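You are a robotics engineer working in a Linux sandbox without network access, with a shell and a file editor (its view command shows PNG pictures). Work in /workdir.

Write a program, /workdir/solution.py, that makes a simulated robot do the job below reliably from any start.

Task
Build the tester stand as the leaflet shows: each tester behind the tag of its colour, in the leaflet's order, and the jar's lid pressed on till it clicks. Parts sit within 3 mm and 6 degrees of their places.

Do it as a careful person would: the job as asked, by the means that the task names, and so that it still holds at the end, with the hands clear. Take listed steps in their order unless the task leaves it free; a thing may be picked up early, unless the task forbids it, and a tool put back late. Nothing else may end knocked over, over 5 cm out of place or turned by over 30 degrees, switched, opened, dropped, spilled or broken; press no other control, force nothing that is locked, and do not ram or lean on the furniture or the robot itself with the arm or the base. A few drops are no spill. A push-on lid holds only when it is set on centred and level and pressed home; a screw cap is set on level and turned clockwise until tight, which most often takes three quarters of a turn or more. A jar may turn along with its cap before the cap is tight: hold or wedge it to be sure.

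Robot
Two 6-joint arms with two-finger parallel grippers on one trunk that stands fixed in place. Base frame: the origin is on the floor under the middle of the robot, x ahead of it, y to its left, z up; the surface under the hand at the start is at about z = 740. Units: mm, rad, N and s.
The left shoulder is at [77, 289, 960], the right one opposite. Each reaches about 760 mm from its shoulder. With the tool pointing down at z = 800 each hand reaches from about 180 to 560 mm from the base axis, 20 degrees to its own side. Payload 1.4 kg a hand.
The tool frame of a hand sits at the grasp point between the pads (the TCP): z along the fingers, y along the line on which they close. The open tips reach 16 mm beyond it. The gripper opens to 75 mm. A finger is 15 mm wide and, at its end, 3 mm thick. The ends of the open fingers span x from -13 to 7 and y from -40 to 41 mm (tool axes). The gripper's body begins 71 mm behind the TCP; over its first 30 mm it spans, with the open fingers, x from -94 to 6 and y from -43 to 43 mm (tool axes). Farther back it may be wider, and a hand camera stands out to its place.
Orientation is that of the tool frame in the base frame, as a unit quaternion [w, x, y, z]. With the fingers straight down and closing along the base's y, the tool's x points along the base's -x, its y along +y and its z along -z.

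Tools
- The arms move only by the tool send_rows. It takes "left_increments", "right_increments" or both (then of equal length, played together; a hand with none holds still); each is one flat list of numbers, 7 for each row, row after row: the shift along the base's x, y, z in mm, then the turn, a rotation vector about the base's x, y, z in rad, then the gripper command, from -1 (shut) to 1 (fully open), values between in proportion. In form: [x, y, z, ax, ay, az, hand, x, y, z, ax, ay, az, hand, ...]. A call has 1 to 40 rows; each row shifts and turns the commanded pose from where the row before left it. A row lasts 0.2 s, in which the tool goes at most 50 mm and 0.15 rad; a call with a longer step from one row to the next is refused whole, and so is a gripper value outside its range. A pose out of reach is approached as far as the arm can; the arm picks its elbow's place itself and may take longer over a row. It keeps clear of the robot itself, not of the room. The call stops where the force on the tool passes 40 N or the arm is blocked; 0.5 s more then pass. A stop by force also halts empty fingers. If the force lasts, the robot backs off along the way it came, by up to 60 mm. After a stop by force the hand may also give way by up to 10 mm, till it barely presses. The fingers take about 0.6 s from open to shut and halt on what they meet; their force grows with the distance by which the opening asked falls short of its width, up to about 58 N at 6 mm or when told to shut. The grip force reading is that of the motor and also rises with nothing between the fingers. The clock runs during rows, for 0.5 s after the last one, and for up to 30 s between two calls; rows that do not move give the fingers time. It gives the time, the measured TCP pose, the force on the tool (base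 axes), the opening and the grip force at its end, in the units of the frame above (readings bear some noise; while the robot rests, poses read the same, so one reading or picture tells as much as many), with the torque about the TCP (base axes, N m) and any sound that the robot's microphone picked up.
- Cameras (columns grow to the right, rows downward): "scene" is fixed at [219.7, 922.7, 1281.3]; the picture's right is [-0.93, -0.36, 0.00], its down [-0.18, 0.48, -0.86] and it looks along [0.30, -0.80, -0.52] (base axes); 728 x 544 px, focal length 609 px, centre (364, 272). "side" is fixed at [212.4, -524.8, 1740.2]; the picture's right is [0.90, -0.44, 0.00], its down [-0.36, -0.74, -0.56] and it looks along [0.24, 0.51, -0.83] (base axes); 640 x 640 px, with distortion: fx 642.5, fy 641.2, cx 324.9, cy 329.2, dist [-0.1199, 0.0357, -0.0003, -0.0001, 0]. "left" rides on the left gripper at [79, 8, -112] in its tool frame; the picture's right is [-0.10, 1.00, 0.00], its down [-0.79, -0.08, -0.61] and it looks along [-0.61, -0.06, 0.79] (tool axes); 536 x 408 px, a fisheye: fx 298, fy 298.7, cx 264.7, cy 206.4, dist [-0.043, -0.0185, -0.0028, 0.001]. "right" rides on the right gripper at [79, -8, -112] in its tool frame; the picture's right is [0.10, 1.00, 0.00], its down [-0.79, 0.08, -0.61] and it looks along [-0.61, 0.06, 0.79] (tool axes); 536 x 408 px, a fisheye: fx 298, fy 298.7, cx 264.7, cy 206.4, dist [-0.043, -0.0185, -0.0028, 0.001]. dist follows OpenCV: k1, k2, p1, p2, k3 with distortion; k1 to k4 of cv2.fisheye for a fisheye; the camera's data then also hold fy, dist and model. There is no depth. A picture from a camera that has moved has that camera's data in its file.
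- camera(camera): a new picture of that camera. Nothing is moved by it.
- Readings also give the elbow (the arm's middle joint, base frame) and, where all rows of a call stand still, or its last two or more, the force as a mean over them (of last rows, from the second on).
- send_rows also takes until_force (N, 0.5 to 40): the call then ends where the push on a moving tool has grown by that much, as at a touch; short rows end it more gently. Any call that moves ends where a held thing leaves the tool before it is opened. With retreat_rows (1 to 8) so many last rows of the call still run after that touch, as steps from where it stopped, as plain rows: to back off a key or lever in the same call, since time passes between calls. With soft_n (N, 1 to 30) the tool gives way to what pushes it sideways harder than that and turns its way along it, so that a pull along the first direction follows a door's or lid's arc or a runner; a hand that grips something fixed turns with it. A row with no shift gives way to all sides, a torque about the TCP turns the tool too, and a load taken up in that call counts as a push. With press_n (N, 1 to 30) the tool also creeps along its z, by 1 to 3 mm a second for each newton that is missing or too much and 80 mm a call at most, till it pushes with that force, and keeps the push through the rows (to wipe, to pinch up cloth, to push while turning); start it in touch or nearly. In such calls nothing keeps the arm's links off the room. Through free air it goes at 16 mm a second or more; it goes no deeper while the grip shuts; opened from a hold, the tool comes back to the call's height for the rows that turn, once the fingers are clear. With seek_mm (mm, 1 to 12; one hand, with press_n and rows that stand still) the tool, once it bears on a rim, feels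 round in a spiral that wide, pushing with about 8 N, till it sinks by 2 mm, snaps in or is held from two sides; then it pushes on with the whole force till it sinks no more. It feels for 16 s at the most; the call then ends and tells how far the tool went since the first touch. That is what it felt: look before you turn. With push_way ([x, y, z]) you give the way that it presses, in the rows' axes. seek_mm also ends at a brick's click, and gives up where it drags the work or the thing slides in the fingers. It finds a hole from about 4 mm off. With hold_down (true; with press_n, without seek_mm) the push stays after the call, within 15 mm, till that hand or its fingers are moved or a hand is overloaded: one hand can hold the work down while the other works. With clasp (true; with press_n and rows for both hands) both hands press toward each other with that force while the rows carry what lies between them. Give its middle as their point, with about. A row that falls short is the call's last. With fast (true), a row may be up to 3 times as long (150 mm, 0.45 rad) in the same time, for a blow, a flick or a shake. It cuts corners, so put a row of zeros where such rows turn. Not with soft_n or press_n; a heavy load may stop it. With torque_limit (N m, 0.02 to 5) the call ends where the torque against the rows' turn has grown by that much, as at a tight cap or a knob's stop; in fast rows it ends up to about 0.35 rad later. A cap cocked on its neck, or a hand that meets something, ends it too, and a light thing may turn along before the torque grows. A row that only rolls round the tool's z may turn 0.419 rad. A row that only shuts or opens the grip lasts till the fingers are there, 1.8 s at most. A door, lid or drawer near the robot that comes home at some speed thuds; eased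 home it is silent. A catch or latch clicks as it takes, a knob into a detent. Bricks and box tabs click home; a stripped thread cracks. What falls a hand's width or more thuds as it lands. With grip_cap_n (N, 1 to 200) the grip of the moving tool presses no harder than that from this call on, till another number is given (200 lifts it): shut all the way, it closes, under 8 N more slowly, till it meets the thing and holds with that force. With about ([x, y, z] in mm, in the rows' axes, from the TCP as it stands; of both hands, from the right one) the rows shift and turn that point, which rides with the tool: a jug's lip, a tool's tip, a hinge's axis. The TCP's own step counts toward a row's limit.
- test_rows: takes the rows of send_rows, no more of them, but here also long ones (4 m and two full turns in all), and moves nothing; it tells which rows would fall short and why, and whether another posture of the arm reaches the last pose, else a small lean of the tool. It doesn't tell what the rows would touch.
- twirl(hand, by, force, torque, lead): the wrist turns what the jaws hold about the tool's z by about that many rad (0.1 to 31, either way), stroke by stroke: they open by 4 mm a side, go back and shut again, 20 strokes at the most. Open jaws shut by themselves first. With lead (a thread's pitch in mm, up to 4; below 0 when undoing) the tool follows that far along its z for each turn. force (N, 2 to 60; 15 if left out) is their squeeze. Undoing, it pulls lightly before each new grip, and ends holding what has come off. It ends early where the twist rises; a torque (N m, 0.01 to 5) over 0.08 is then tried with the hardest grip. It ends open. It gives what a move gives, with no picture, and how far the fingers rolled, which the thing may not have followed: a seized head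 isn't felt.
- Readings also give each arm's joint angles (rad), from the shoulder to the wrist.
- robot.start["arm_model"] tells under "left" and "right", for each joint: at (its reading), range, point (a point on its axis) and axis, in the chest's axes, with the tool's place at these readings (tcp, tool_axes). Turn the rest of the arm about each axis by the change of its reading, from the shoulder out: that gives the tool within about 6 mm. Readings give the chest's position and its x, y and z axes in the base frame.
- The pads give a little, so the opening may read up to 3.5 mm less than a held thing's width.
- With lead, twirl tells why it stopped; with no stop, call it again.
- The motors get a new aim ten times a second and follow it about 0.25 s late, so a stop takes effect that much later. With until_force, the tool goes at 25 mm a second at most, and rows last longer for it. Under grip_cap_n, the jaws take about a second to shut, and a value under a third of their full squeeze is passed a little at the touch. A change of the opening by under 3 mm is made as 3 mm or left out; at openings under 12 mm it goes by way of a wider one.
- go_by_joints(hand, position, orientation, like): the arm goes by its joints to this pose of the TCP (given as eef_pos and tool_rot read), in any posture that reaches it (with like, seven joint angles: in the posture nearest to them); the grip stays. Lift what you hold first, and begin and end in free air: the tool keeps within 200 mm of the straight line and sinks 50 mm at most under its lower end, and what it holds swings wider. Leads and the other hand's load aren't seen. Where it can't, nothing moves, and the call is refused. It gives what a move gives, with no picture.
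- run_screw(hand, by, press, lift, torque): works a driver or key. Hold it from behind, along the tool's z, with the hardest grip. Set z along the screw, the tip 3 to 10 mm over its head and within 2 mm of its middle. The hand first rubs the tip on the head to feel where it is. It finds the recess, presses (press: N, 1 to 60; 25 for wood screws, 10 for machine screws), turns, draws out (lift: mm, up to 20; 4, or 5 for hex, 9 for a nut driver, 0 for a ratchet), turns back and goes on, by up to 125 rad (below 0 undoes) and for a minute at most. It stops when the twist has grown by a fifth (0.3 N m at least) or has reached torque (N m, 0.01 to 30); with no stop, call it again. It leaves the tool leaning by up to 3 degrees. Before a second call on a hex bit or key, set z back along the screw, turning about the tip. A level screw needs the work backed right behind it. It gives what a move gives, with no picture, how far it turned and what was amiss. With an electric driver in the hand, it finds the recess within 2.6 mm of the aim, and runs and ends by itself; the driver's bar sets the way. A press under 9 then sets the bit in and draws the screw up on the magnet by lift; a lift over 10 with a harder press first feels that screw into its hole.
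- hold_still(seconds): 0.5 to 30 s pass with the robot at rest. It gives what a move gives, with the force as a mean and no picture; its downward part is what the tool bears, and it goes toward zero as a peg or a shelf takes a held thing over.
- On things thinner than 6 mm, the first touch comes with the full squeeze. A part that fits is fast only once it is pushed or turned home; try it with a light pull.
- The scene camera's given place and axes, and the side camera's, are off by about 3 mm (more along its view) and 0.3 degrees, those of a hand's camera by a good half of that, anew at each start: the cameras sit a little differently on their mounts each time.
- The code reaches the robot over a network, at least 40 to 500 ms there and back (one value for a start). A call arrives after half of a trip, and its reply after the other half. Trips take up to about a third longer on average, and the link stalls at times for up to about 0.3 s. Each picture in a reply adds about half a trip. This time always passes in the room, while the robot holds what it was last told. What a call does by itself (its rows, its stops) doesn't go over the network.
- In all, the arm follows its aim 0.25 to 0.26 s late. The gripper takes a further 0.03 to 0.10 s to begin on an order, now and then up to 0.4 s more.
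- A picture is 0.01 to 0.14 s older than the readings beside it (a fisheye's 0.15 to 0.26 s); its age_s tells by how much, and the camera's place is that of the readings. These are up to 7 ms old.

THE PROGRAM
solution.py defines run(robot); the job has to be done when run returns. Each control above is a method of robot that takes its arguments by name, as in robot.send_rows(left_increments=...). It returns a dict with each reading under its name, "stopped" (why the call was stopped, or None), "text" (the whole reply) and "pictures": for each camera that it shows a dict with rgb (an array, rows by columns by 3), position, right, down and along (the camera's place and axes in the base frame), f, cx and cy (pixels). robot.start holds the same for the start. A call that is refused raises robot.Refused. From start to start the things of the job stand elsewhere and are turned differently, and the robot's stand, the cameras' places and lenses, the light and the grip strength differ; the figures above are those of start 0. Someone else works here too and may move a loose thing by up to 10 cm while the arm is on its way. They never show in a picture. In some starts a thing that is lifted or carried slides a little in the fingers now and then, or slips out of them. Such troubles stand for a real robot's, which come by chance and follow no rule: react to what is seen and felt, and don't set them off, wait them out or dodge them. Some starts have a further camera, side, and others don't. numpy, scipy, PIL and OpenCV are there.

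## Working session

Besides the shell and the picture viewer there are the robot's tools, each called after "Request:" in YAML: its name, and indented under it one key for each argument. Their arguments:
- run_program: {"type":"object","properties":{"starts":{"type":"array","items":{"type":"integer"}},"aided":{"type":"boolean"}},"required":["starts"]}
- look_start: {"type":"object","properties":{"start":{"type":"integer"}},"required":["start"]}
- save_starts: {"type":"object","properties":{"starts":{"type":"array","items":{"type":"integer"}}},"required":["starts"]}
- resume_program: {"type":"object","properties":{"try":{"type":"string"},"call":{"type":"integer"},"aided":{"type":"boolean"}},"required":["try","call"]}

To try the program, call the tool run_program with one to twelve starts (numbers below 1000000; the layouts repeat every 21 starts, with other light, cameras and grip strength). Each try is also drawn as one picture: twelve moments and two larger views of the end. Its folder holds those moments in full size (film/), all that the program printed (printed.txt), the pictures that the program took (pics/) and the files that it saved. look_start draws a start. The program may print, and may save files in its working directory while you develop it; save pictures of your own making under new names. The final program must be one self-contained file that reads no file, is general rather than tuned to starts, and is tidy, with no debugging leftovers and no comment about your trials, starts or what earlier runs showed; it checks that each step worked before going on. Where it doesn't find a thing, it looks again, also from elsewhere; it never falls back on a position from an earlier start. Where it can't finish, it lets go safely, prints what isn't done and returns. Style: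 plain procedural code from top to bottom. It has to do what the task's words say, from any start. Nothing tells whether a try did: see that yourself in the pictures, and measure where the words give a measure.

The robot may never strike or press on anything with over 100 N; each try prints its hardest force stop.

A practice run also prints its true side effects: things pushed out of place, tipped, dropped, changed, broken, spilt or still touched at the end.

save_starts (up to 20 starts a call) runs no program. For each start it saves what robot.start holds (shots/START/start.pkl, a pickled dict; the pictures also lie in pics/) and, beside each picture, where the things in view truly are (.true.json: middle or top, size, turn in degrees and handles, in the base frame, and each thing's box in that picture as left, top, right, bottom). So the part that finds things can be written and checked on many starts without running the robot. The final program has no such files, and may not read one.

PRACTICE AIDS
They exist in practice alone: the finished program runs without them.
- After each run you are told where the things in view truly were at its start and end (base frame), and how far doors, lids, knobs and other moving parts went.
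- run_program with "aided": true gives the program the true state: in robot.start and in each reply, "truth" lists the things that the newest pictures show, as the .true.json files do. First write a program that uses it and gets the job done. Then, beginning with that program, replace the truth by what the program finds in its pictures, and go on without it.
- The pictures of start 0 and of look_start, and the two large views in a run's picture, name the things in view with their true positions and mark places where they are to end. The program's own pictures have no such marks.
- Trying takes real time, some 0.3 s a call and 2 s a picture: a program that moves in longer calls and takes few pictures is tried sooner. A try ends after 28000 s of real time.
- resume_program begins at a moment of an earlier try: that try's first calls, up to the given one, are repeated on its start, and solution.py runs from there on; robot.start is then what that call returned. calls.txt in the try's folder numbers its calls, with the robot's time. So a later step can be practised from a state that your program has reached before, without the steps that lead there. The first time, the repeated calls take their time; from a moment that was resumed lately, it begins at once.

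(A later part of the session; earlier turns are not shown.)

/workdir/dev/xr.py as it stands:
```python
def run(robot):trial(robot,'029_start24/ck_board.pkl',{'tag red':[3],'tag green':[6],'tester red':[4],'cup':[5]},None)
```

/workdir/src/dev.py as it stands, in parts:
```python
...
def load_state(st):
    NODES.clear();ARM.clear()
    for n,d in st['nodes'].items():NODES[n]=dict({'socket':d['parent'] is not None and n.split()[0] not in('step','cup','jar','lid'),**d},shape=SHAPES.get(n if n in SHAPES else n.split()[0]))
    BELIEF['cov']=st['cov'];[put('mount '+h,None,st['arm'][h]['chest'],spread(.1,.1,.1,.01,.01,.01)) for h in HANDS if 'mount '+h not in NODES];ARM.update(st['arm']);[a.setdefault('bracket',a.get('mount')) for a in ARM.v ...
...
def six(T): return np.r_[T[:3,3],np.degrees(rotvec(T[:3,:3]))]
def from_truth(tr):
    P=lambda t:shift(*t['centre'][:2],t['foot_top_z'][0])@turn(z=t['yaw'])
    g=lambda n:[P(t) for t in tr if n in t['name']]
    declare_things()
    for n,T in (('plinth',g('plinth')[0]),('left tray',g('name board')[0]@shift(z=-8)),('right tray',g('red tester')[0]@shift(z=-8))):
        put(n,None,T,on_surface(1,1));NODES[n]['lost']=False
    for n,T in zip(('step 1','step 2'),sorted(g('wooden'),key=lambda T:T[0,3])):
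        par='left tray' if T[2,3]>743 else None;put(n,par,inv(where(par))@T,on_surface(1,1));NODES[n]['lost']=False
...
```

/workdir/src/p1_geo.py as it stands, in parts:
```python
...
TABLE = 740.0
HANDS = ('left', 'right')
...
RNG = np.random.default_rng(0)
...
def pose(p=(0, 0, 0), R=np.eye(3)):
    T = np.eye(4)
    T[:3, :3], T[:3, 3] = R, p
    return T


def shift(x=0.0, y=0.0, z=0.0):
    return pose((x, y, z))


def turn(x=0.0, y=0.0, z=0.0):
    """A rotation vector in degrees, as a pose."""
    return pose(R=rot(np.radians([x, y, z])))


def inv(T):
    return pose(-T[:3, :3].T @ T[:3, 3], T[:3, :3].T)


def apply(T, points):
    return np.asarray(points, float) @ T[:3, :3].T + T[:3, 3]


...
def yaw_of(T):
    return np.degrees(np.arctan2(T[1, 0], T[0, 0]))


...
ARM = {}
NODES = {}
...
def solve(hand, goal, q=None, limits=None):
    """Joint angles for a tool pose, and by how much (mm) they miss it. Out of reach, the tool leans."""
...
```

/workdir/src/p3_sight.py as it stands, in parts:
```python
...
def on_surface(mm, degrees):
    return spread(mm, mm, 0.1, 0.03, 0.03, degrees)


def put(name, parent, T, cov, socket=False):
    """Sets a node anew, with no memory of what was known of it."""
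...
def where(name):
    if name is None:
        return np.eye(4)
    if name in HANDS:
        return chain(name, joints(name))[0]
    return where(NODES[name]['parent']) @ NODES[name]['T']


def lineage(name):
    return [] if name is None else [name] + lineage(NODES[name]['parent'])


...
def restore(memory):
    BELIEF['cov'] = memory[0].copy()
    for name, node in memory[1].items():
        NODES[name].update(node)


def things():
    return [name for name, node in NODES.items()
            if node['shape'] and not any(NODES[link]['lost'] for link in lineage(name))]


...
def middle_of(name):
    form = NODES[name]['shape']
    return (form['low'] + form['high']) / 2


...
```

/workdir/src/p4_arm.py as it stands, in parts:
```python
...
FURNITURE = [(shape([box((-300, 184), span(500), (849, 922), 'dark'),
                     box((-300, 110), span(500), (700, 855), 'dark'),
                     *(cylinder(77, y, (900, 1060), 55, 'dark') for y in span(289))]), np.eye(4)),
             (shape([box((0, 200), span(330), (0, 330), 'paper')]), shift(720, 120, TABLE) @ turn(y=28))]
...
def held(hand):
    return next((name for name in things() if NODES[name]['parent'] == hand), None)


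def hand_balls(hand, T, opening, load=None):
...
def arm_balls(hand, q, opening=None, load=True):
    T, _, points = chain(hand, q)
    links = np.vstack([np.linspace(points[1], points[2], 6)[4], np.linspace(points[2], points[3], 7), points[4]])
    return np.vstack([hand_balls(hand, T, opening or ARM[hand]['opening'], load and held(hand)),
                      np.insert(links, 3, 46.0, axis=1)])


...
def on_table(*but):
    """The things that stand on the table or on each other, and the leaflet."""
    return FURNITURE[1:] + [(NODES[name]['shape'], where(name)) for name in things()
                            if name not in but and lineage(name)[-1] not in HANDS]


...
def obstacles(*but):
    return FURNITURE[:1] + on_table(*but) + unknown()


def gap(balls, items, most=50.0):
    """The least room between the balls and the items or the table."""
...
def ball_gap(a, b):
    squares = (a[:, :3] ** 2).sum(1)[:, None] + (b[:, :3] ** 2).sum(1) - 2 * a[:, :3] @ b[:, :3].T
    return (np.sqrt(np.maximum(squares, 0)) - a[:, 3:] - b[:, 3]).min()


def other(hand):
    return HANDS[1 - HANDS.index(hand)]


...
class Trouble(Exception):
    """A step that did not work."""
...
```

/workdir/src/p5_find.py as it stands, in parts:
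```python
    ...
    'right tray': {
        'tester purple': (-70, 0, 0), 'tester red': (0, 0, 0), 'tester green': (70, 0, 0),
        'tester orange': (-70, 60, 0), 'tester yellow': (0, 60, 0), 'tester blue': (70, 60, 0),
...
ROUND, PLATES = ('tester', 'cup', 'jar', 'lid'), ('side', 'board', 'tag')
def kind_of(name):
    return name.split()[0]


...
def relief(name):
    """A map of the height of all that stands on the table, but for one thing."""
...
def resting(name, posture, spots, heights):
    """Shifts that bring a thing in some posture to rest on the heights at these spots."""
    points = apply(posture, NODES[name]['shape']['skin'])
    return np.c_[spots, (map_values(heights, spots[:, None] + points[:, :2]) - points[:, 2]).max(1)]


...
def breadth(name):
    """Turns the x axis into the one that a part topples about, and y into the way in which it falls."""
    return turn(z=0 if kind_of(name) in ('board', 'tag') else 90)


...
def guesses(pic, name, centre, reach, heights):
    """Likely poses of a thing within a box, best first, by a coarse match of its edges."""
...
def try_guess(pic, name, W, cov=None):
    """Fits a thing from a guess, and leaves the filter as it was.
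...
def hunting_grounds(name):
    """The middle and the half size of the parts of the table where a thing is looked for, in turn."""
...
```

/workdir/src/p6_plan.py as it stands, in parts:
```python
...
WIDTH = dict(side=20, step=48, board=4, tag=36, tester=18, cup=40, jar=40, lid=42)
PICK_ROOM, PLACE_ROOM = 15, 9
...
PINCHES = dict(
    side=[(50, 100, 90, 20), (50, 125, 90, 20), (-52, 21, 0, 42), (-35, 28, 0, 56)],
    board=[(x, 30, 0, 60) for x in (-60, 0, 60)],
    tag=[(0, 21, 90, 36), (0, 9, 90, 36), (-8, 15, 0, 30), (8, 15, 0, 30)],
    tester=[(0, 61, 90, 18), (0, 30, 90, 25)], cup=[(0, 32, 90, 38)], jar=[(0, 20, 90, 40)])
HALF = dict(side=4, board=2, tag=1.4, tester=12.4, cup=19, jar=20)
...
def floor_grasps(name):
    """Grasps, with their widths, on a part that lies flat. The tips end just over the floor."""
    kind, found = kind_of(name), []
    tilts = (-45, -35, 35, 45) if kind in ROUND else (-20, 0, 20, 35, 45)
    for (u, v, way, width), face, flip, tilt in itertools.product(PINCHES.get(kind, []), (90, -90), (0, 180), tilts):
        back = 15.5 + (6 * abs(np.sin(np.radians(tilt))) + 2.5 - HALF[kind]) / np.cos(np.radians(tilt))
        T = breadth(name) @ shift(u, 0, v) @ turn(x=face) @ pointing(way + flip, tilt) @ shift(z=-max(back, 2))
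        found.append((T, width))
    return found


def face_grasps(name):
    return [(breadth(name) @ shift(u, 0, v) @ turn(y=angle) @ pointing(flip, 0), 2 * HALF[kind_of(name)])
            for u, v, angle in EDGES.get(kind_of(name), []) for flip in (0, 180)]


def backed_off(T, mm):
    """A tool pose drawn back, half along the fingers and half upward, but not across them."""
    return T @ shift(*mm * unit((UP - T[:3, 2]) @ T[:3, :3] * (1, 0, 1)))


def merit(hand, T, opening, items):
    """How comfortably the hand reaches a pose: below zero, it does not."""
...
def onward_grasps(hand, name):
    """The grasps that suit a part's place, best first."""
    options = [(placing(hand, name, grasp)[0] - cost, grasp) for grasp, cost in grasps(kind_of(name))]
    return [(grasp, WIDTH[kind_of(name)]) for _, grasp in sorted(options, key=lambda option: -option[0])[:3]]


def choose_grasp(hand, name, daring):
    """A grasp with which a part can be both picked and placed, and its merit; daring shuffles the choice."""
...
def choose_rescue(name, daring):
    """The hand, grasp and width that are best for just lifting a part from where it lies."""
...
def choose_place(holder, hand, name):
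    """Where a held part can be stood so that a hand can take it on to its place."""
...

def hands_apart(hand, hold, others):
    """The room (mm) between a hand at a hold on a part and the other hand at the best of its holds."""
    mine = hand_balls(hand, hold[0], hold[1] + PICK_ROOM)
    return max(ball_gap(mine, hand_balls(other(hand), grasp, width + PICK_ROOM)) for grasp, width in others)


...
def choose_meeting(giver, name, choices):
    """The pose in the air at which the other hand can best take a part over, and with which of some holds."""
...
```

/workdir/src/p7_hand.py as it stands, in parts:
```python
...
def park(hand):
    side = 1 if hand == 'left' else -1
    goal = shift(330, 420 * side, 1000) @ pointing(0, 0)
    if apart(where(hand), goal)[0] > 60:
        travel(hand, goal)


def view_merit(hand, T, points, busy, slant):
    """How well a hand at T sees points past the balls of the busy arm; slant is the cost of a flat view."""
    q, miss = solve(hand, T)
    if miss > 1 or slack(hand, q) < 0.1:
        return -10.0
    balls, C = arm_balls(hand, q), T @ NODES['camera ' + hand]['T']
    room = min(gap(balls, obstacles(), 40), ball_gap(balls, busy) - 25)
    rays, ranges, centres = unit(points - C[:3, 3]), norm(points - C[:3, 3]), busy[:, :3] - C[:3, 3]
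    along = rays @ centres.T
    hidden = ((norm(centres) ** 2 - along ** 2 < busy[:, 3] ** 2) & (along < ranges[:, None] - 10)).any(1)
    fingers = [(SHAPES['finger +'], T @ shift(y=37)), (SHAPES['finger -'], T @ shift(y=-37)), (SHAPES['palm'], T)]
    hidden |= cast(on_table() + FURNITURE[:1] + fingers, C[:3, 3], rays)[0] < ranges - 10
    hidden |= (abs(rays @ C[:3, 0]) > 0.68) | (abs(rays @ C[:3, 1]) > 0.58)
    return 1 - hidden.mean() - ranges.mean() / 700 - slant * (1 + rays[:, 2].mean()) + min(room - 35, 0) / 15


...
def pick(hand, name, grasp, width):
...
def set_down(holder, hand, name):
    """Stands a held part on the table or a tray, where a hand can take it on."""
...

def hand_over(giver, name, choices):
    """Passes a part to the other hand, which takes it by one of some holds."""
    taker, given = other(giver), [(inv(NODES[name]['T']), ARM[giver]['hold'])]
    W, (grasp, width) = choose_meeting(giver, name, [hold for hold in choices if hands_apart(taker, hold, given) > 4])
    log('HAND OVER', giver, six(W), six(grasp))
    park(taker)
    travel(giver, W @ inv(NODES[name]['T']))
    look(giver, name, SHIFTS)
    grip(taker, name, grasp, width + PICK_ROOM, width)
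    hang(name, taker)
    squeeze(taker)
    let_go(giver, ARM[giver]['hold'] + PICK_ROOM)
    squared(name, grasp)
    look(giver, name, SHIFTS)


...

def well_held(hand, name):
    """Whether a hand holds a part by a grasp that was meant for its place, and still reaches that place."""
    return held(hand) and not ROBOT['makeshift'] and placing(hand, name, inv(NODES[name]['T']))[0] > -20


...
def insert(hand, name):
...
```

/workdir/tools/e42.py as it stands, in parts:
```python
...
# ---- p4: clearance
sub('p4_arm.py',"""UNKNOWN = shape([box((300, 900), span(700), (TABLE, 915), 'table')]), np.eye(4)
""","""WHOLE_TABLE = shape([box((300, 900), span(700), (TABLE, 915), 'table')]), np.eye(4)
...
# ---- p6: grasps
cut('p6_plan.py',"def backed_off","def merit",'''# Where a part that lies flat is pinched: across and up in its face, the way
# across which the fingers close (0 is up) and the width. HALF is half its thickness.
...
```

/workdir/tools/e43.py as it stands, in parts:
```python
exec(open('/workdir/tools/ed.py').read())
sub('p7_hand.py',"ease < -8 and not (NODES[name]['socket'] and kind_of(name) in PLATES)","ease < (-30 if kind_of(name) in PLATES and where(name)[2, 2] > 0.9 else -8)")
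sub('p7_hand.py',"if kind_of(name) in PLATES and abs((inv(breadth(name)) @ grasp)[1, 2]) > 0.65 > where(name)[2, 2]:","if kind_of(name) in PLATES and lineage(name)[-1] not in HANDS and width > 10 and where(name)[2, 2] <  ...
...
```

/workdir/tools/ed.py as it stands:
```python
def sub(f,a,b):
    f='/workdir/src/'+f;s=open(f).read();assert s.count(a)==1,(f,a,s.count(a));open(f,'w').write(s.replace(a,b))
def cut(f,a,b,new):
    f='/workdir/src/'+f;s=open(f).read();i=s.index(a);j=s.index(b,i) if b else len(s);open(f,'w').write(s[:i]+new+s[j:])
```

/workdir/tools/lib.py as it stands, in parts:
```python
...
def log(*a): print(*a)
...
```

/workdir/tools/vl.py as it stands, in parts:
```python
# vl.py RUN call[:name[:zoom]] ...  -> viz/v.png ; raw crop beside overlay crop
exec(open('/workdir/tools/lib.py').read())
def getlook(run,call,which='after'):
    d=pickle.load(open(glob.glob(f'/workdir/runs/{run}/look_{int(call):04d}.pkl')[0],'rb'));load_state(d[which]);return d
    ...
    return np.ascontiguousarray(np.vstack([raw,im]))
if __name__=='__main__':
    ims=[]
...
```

```bash
cd /workdir && cat > tools/t43.py <<'E'
exec(open('/workdir/tools/vl.py').read().split("if __name__")[0])
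for call in (143,146):
    d=getlook('029_start4',call);pic=dict(d['pic']);name='side 2';t=time.time()
    heights=cv2.erode(relief(name),np.ones((5,5)));c,r=hunting_grounds(name)[0]
    G=guesses(pic,name,c,r,heights);print(time.time()-t,[(x['centre'],x['tilt']) for x in d['truth'] if 'side' in x['name']])
    O=[try_guess(pic,name,W) for W in G[:6]];print(time.time()-t)
best=max(O,key=lambda o:o['share']);restore(best['state'])
try:print(choose_rescue(name,0))
except Trouble as e:print(e)
E
python tools/t43.py; cat > tools/t44.py <<'E'
exec(open('/workdir/tools/lib.py').read())
def lay(name,tray,x,y,yaw,lean):
    P=where(tray)@shift(x,y)@turn(z=yaw)@breadth(name)@turn(x=lean)@inv(breadth(name))@shift(z=-middle_of(name)[2]);P[2,3]-=740
    c=P[:2,3].copy();P[:2,3]-=c
    W=pose(resting(name,P,c[None],cv2.erode(relief(name),np.ones((5,5))))[0])@P;put(name,tray,inv(where(tray))@W,on_surface(1,1))
def plan(name,hand):
    t=time.time()
    try:
        h,g,w=choose_rescue(name,0);print(' pick',h,w,'tilt',np.degrees(np.arccos(-(where(name)@g)[2,2])).round(),g[:3,3].round())
        put(name,h,inv(g),on_surface(1,1));ARM[h]['hold']=w
        if kind_of(name) not in PLATES:print(' down',six(choose_place(h,hand,name)).round());return
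        onward=onward_grasps(hand,name)
        if h==hand:
            given=[(g,w)];F=face_grasps(name);room=[min(hands_apart(other(hand),hold,holds) for holds in (given,onward)) for hold in F]
            W,(g,w)=choose_meeting(h,name,[F[k] for k in np.argsort(room)[-6:] if room[k]>4]);h=other(h)
            print(' B',g[:3,3].round(),g[:3,2].round(1),W[:3,3].round(),np.sort(room)[-6:].round());put(name,h,inv(g),on_surface(1,1));ARM[h]['hold']=w
        W,(g2,w2)=choose_meeting(h,name,[hold for hold in onward if hands_apart(hand,hold,[(g,w)])>4]);print(' C',g2[:3,3].round(),W[:3,3].round(),round(time.time()-t))
    except Trouble as e:print(' ',e)
if __name__=='__main__':
  for ck,name,hand,tray,x,y in (('board','tag red','right','right tray',-70,-85),('board','tester red','right','right tray',0,-35),('step_2','board','left','left tray',0,-55),('dragged','side 1','left','left tray',-40,-130)):
    for yaw,lean in ((10,90),(-10,-90))[:1 if 'tester' in name else 2]:
        load_state(pickle.load(open(f'runs/029_start24/ck_{ck}.pkl','rb')));lay(name,tray,x,y,yaw,lean);print(name,lean,where(name)[:3,3].round());plan(name,hand)
E
python tools/t44.py
```

```text
34.515257596969604 [([498.0, 63.0, 825.0], 0), ([708.0, 472.0, 757.0], 100)]
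   guess side 2 [591. 462. 792.] 34.0 -173.0 0.67 213 217
   guess side 2 [585. 414. 805.] 37.0 -3.0 0.07 366 366
   guess side 2 [783. 548. 818.] 0.0 130.0 -1.0 76 240
   guess side 2 [766. 533. 831.] 14.0 127.0 -1.0 58 244
   guess side 2 [643. 443. 798.] 70.0 -180.0 0.03 266 365
   guess side 2 [650. 401. 798.] 45.0 170.0 0.15 285 314
35.92650842666626
29.556033849716187 [([498.0, 63.0, 825.0], 0), ([708.0, 472.0, 757.0], 100)]
   guess side 2 [ 783.  527. 1062.] 70.0 -160.0 -1.0 0 157
   guess side 2 [ 783.  520. 1062.] 70.0 50.0 -1.0 0 158
   guess side 2 [ 762.  541. 1054.] 70.0 40.0 -1.0 0 144
   guess side 2 [ 783.  506. 1062.] 70.0 30.0 -1.0 0 152
   guess side 2 [ 776.  492. 1062.] 70.0 -60.0 -1.0 0 160
   guess side 2 [ 776.  520. 1062.] 70.0 -140.0 -1.0 0 171
29.724353790283203
rescue 9.1
['left', array([[  0.  ,   1.  ,   0.  ,  -0.  ],
       [ -0.71,   0.  ,   0.71, -46.  ],
       [  0.71,  -0.  ,   0.71,  14.  ],
       [  0.  ,   0.  ,   0.  ,   1.  ]]), 8]
tag red 90 [ 514. -107.  748.]
rescue -18.7
 pick right 36 tilt 35.0 [-0. 17. 33.]
meeting 6 9.8
 B [ 0.  0. -5.] [0. 0. 1.] [315.  78. 968.] [19. 19. 19. 19. 19. 19.]
meeting 3 -13.7
  the hands cannot pass the tag red between them
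tag red -90 [ 485. -107.  779.]
rescue 9.7
 pick right 36 tilt 20.0 [ -0. -18.   3.]
meeting 6 8.8
 B [ 0.  0. -5.] [-0.  0.  1.] [376. -20. 995.] [7. 7. 8. 8. 8. 8.]
meeting 3 6.1
 C [ 0.  0. 28.] [402.  -3. 985.] 4
tester red 90 [ 544. -144.  788.]
rescue 5.8
 pick right 25 tilt 35.0 [-6.  0. 34.]
  there is no room to set the tester red down
board 90 [506. 454. 770.]
rescue 9.3
 pick left 60 tilt 0.0 [-60.  16.  30.]
meeting 6 4.6
 B [98.  0. 35.] [-1.  0. -0.] [402. 194. 995.] [35. 46. 62. 62. 68. 69.]
meeting 3 4.3
 C [ 0.  0. 48.] [ 457. -122. 1020.] 3
board -90 [447. 458. 769.]
rescue 9.4
 pick left 60 tilt 0.0 [  0. -16.  30.]
meeting 6 4.6
 B [98.  0. 35.] [-1.  0.  0.] [295. 229. 988.] [53. 59. 62. 62. 68. 69.]
meeting 3 4.3
 C [ 0.  0. 48.] [ 372.   -7. 1040.] 4
side 1 90 [394. 572. 766.]
rescue 9.7
 pick left 42 tilt 0.0 [-14. -52.  21.]
meeting 6 -7.3
  the hands cannot pass the side 1 between them
side 1 -90 [385. 420. 766.]
rescue 9.6
 pick left 42 tilt 0.0 [ 14. -52.  21.]
meeting 6 -7.3
  the hands cannot pass the side 1 between them
```

```bash
cd /workdir && cat > tools/e44.py <<'E'
exec(open('/workdir/tools/ed.py').read())
sub('p4_arm.py','''    """The things that stand on the table or on each other, and the leaflet."""
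    return FURNITURE[1:] + [(NODES[name]['shape'], where(name)) for name in things()
                            if name not in but and lineage(name)[-1] not in HANDS]
''','''    return [(NODES[name]['shape'], where(name)) for name in things()
            if name not in but and lineage(name)[-1] not in HANDS]
''')
sub('p4_arm.py',"FURNITURE[:1] + on_table","FURNITURE + on_table")
sub('p7_hand.py',"on_table() + FURNITURE[:1]","FURNITURE + on_table()")
sub('p6_plan.py',"(-52, 21, 0, 42), ","")
sub('p6_plan.py',"tester=[(0, 61, 90, 18), (0, 30, 90, 25)], cup=[(0, 32, 90, 38)], jar=[(0, 20, 90, 40)])","tester=[(0, 61, 90, 18), (0, 36, 90, 25)], cup=[(0, 38, 90, 38)], jar=[(0, 24, 90, 40)])")
sub('p6_plan.py',"""that lies flat. The tips end just over the floor.""","""that lies flat. The tips end just over the floor.

    A round part is held so that it can be stood up.
    """)
sub('p6_plan.py',"""        found.append((T, width))
""","""        if kind in PLATES or gap(hand_balls('left', shift(z=TABLE) @ T, width), []) > 5:
            found.append((T, width))
""")
sub('p6_plan.py',"(-45, -35, 35, 45) if kind in ROUND","(-35, -25, 35, 45) if kind in ROUND")
cut('p6_plan.py',"def hands_apart",None,'''def hands_apart(holds):
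    """The room (mm) between the hands at their holds on a part."""
    return ball_gap(*(hand_balls(hand, grasp, width + PICK_ROOM) for hand, (grasp, width) in holds.items()))


def meeting_merit(name, W, holds):
    """How well both hands, the giver first, reach their holds on a part at a pose in the air."""
    items, clouds = obstacles(), []
    worst = gap(np.insert(apply(W, NODES[name]['shape']['skin']), 3, 1.0, axis=1), items) - 35
    for hand, (grasp, width) in holds.items():
        T, opening = W @ grasp, width + PICK_ROOM
        worst = min(worst, merit(hand, T, opening, items + [(NODES[name]['shape'], W)] * len(clouds)))
        if worst < -10:
            return worst
        clouds.append([arm_balls(hand, solve(hand, backed_off(T, mm))[0], opening, False) for mm in (0, 20, 55)])
        worst = min(worst, gap(clouds[-1][0], items) - 30)
    return min(worst, *(2 * ball_gap(a, b) - 8 for a, b in itertools.product(*clouds)))


def meeting(name, giver, given, taken):
    """The merit of the best pose in the air for passing a part from one hold to another, and that pose."""
    holds, handy = {giver: given, other(giver): taken}, 0
    if hands_apart(holds) < 4:
        return -100.0, None
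    turns = Rotation.random(3000, random_state=RNG).as_matrix()
    for hand, (grasp, _) in holds.items():
        inward = -1 if hand == 'left' else 1
        handy += turns @ grasp[:3, 2] @ (0.4, 0.6 * inward, -0.7) + turns @ grasp[:3, 1] @ (-0.2 * inward, 0.25, 0)
    poses = [pose(RNG.uniform((310, -120, 900), (430, 160, 1060)), R) @ shift(*-taken[0][:3, 3])
             for R in turns[np.argsort(-handy)[:30]]]
    return max(((meeting_merit(name, W, holds), W) for W in poses), key=lambda option: option[0])


def next_hand_over(hand, name):
    """The pose and the hold for passing a plate on, so that it ends in a hand with a grasp for its place."""
    giver, onward, options = NODES[name]['parent'], onward_grasps(hand, name), []
    for hold in face_grasps(name) if giver == hand else onward:
        ease, W = meeting(name, giver, (inv(NODES[name]['T']), ARM[giver]['hold']), hold)
        if giver == hand and ease > -6:
            ease = min(ease, meeting(name, other(hand), hold, onward[0])[0])
        options.append((ease, W, hold))
    ease, W, hold = max(options, key=lambda option: option[0])
    log('meeting', [round(option[0]) for option in options])
    if ease < -6:
        raise Trouble(f'the hands cannot pass the {name} between them')
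    return W, *hold
''')
cut('p7_hand.py',"def hand_over","    park(taker)",'''def hand_over(name, W, grasp, width):
    """Passes a part to the other hand, which takes it at the pose W with a grasp."""
    giver = NODES[name]['parent']
    taker = other(giver)
    log('HAND OVER', giver, six(W), six(grasp))
''')
cut('p7_hand.py',"    if kind_of(name) not in PLATES:\n        set_down","def well_held",'''    if kind_of(name) in PLATES:
        for _ in range(2 if held(hand) else 1):
            hand_over(name, *next_hand_over(hand, name))
    else:
        set_down(NODES[name]['parent'], hand, name)
        park(other(hand))
        pick(hand, name, choose_grasp(hand, name, 0)[0], WIDTH[kind_of(name)])


''')
E
python tools/e44.py; python tools/t43.py; cat > tools/t44.py <<'E'
exec(open('/workdir/tools/lib.py').read())
def lay(name,tray,x,y,yaw,lean):
    P=turn(z=yaw_of(where(tray))+yaw)@breadth(name)@turn(x=lean)@inv(breadth(name))@shift(z=-middle_of(name)[2]);c=apply(where(tray),[x,y,0])[:2]
    W=pose(resting(name,P,c[None],cv2.erode(relief(name),np.ones((5,5))))[0])@P;put(name,tray,inv(where(tray))@W,on_surface(1,1))
def plan(name,hand):
    t=time.time()
    try:
        h,g,w=choose_rescue(name,0);T=where(name)@g;print(' pick',h,w,'tilt',np.degrees(np.arccos(-T[2,2])).round(),g[:3,3].round(),worst(hand_balls(h,T,w+15),[name]),solve(h,T)[1].round(1))
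        put(name,h,inv(g),on_surface(1,1));ARM[h]['hold']=w
        if kind_of(name) not in PLATES:print(' down',six(choose_place(h,hand,name)).round());return
        for _ in range(2 if h==hand else 1):
            W,g,w=next_hand_over(hand,name);h=other(h)
            print(' ',h,g[:3,3].round(),g[:3,2].round(1),W[:3,3].round(),round(time.time()-t));put(name,h,inv(g),on_surface(1,1));ARM[h]['hold']=w
    except Trouble as e:print(' ',e)
if __name__=='__main__':
  for ck,name,hand,tray,x,y in (('board','tag red','right','right tray',-70,-85),('board','tester red','right','right tray',0,-40),('step_2','board','left','left tray',0,-55),('dragged','side 1','left','left tray',-40,-130)):
    for yaw,lean in ((10,90),(-10,-90))[:1 if 'tester' in name else 2]:
        load_state(pickle.load(open(f'runs/029_start24/ck_{ck}.pkl','rb')));lay(name,tray,x,y,yaw+90*('tester' in name),lean);print(name,lean,apply(where(name),middle_of(name)).round());plan(name,hand)
E
python tools/t44.py
```

```text
30.19821071624756 [([498.0, 63.0, 825.0], 0), ([708.0, 472.0, 757.0], 100)]
   guess side 2 [585. 420. 803.] 33.0 -6.0 0.6 313 332
   guess side 2 [585. 461. 799.] 32.0 -175.0 0.58 172 211
   guess side 2 [755. 520. 818.] 0.0 130.0 0.0 226 263
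   guess side 2 [779. 545. 826.] 5.0 128.0 -1.0 65 245
   guess side 2 [760. 528. 815.] 2.0 -44.0 0.46 70 247
   guess side 2 [743. 526. 836.] 7.0 136.0 0.51 63 268
31.370490312576294
29.68876624107361 [([498.0, 63.0, 825.0], 0), ([708.0, 472.0, 757.0], 100)]
   guess side 2 [782. 371. 819.] 10.0 -89.0 0.95 187 187
   guess side 2 [787. 371. 811.] 3.0 92.0 0.94 319 320
   guess side 2 [762. 371. 815.] 13.0 -89.0 0.93 186 193
   guess side 2 [684. 511. 792.] 50.0 87.0 0.38 304 308
   guess side 2 [787. 369. 806.] 6.0 91.0 0.82 122 122
   guess side 2 [653. 478. 818.] 50.0 -100.0 0.48 230 230
31.479698657989502
rescue -100.0
the side 2 lies out of reach
tag red 90 [ 500. -110.  748.]
rescue -18.7
 pick right 36 tilt 35.0 [-0. 17. 33.] [(-2.1, 'right tray'), (-0.7, 'jar'), (9.4, 'board')] 0.0
meeting [6, 6, 5, -20, 1, -44, -100, -100, -100, -100, -100, -100, -1, 6, -12, -4, -25, 1, -41, -100, -100, -100, -100, -100]
  left [ 0.  0. -5.] [0. 0. 1.] [ 419.  -94. 1020.] 10
meeting [6, 2, 6]
  right [ 0.  0. 28.] [ 0.   0.5 -0.9] [ 390.  -42. 1049.] 11
tag red -90 [ 500. -110.  779.]
rescue 9.7
 pick right 36 tilt 20.0 [ -0. -18.   3.] [(8.0, 'jar'), (25.6, 'right tray'), (28.6, 'tag green')] 0.0
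meeting [6, 6, -100, -62, -100, -100, -100, -100, -100, -100, -100, -100, 6, -6, -100, -100, -100, -100, -100, -100, -100, -100, -100, -100]
  left [ 0.  0. -5.] [-0.  0.  1.] [ 358.  -97. 1018.] 5
meeting [6, 6, -7]
  right [ 0.  0. 28.] [ 0.   0.6 -0.8] [ 346.  -62. 1014.] 6
tester red 90 [ 546. -179.  767.]
rescue -100.0
  the tester red lies out of reach
board 90 [476. 451. 770.]
rescue 9.3
 pick left 60 tilt nan [-60.  16.  30.] [(16.1, 'left tray'), (30.6, 'cup'), (30.6, 'furn0')] 0.0
meeting [4, -12, -100, -20, 4, -11, -100, -100, 1, -21, -100, -100, 4, -12, -34, -100, 4, -10, -4, -14, -7, -54, -100, -17]
  right [98.  0. 35.] [-1.  0. -0.] [489. 103. 992.] 8
meeting [5, 5, 5]
  left [ 0.  0. 48.] [ 0.1  0.  -1. ] [372. -63. 913.] 10
board -90 [476. 451. 770.]
rescue 9.4
 pick left 60 tilt nan [  0. -16.  30.] [(6.4, 'left tray'), (30.6, 'cup'), (30.6, 'furn0')] 0.0
meeting [-11, -37, -13, -14, -11, -11, -16, -100, -100, -100, -100, -100, -2, 4, -10, -100, -11, -34, -100, -4, -100, -100, -14, -100]
  right [98.  0. 35.] [-1.  0.  0.] [429.  32. 986.] 7
meeting [4, 4, 4]
  left [ 0.  0. 48.] [ 0.1  0.  -1. ] [ 457.  -15. 1020.] 8
side 1 90 [403. 495. 766.]
rescue 9.7
 pick left 56 tilt 20.0 [-15. -41.  28.] [(6.7, 'step 2'), (16.3, 'left tray'), (25.3, 'board')] 0.0
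meeting [4, 1, 1, -100, -100, -100, -100, -100, 4, -12, 4, -76, 4, -69]
  right [ -0. -46.  20.] [0. 1. 0.] [396. -55. 933.] 6
meeting [5, 4, 4]
  left [  0.  50. 108.] [ 0.5  0.  -0.9] [259.   1. 956.] 7
side 1 -90 [403. 495. 766.]
rescue 9.6
 pick left 56 tilt 20.0 [ 15. -41.  28.] [(6.7, 'step 2'), (16.3, 'left tray'), (25.3, 'board')] 0.0
meeting [4, 4, 4, -100, -100, -100, -100, 2, -4, -46, -47, 4, -2, -100]
  right [ -0. -46.  20.] [ 0.  1. -0.] [471.  44. 952.] 7
meeting [4, 4, 4]
  left [  0.  50. 108.] [ 0.5  0.  -0.9] [ 424. -167.  897.] 7/workdir/tools/t44.py:8: RuntimeWarning: invalid value encountered in arccos
  h,g,w=choose_rescue(name,0);T=where(name)@g;print(' pick',h,w,'tilt',np.degrees(np.arccos(-T[2,2])).round(),g[:3,3].round(),worst(hand_balls(h,T,w+15),[name]),solve(h,T)[1].round(1))
```

```bash
cd /workdir; wc -l src/*.py; cat b.sh mk.sh; ls runs | tail -30
```

```text
   113 src/dev.py
   208 src/p1_geo.py
   219 src/p2_model.py
   378 src/p3_sight.py
   301 src/p4_arm.py
   243 src/p5_find.py
   289 src/p6_plan.py
   350 src/p7_hand.py
   177 src/p8_drag.py
    66 src/p9_job.py
  2344 total
#!/bin/sh
cat src/p[0-9]*.py src/dev.py "$@" > solution.py && python -c "import ast;ast.parse(open('solution.py').read())"
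#!/bin/sh
# mk.sh RUN_startN tag 'drops' ['names'] : dev build that resumes at a checkpoint
echo "def run(robot):trial(robot,'$1/ck_$2.pkl',$3,${4:-None})" > dev/xr.py; ./b.sh dev/xr.py
grep -h "checkpoint $(echo $2 | tr _ ' ') call" runs/$1/log.txt | tail -1
022_start9
023_start3
024_start3
025_start11
026_start11
027_start11
028_start0
028_start11
028_start13
028_start14
028_start15
028_start16
028_start2
028_start3
028_start4
028_start5
028_start6
028_start7
029_start17
029_start18
029_start19
029_start20
029_start21
029_start22
029_start23
029_start24
029_start25
029_start26
029_start4
029_start6
```

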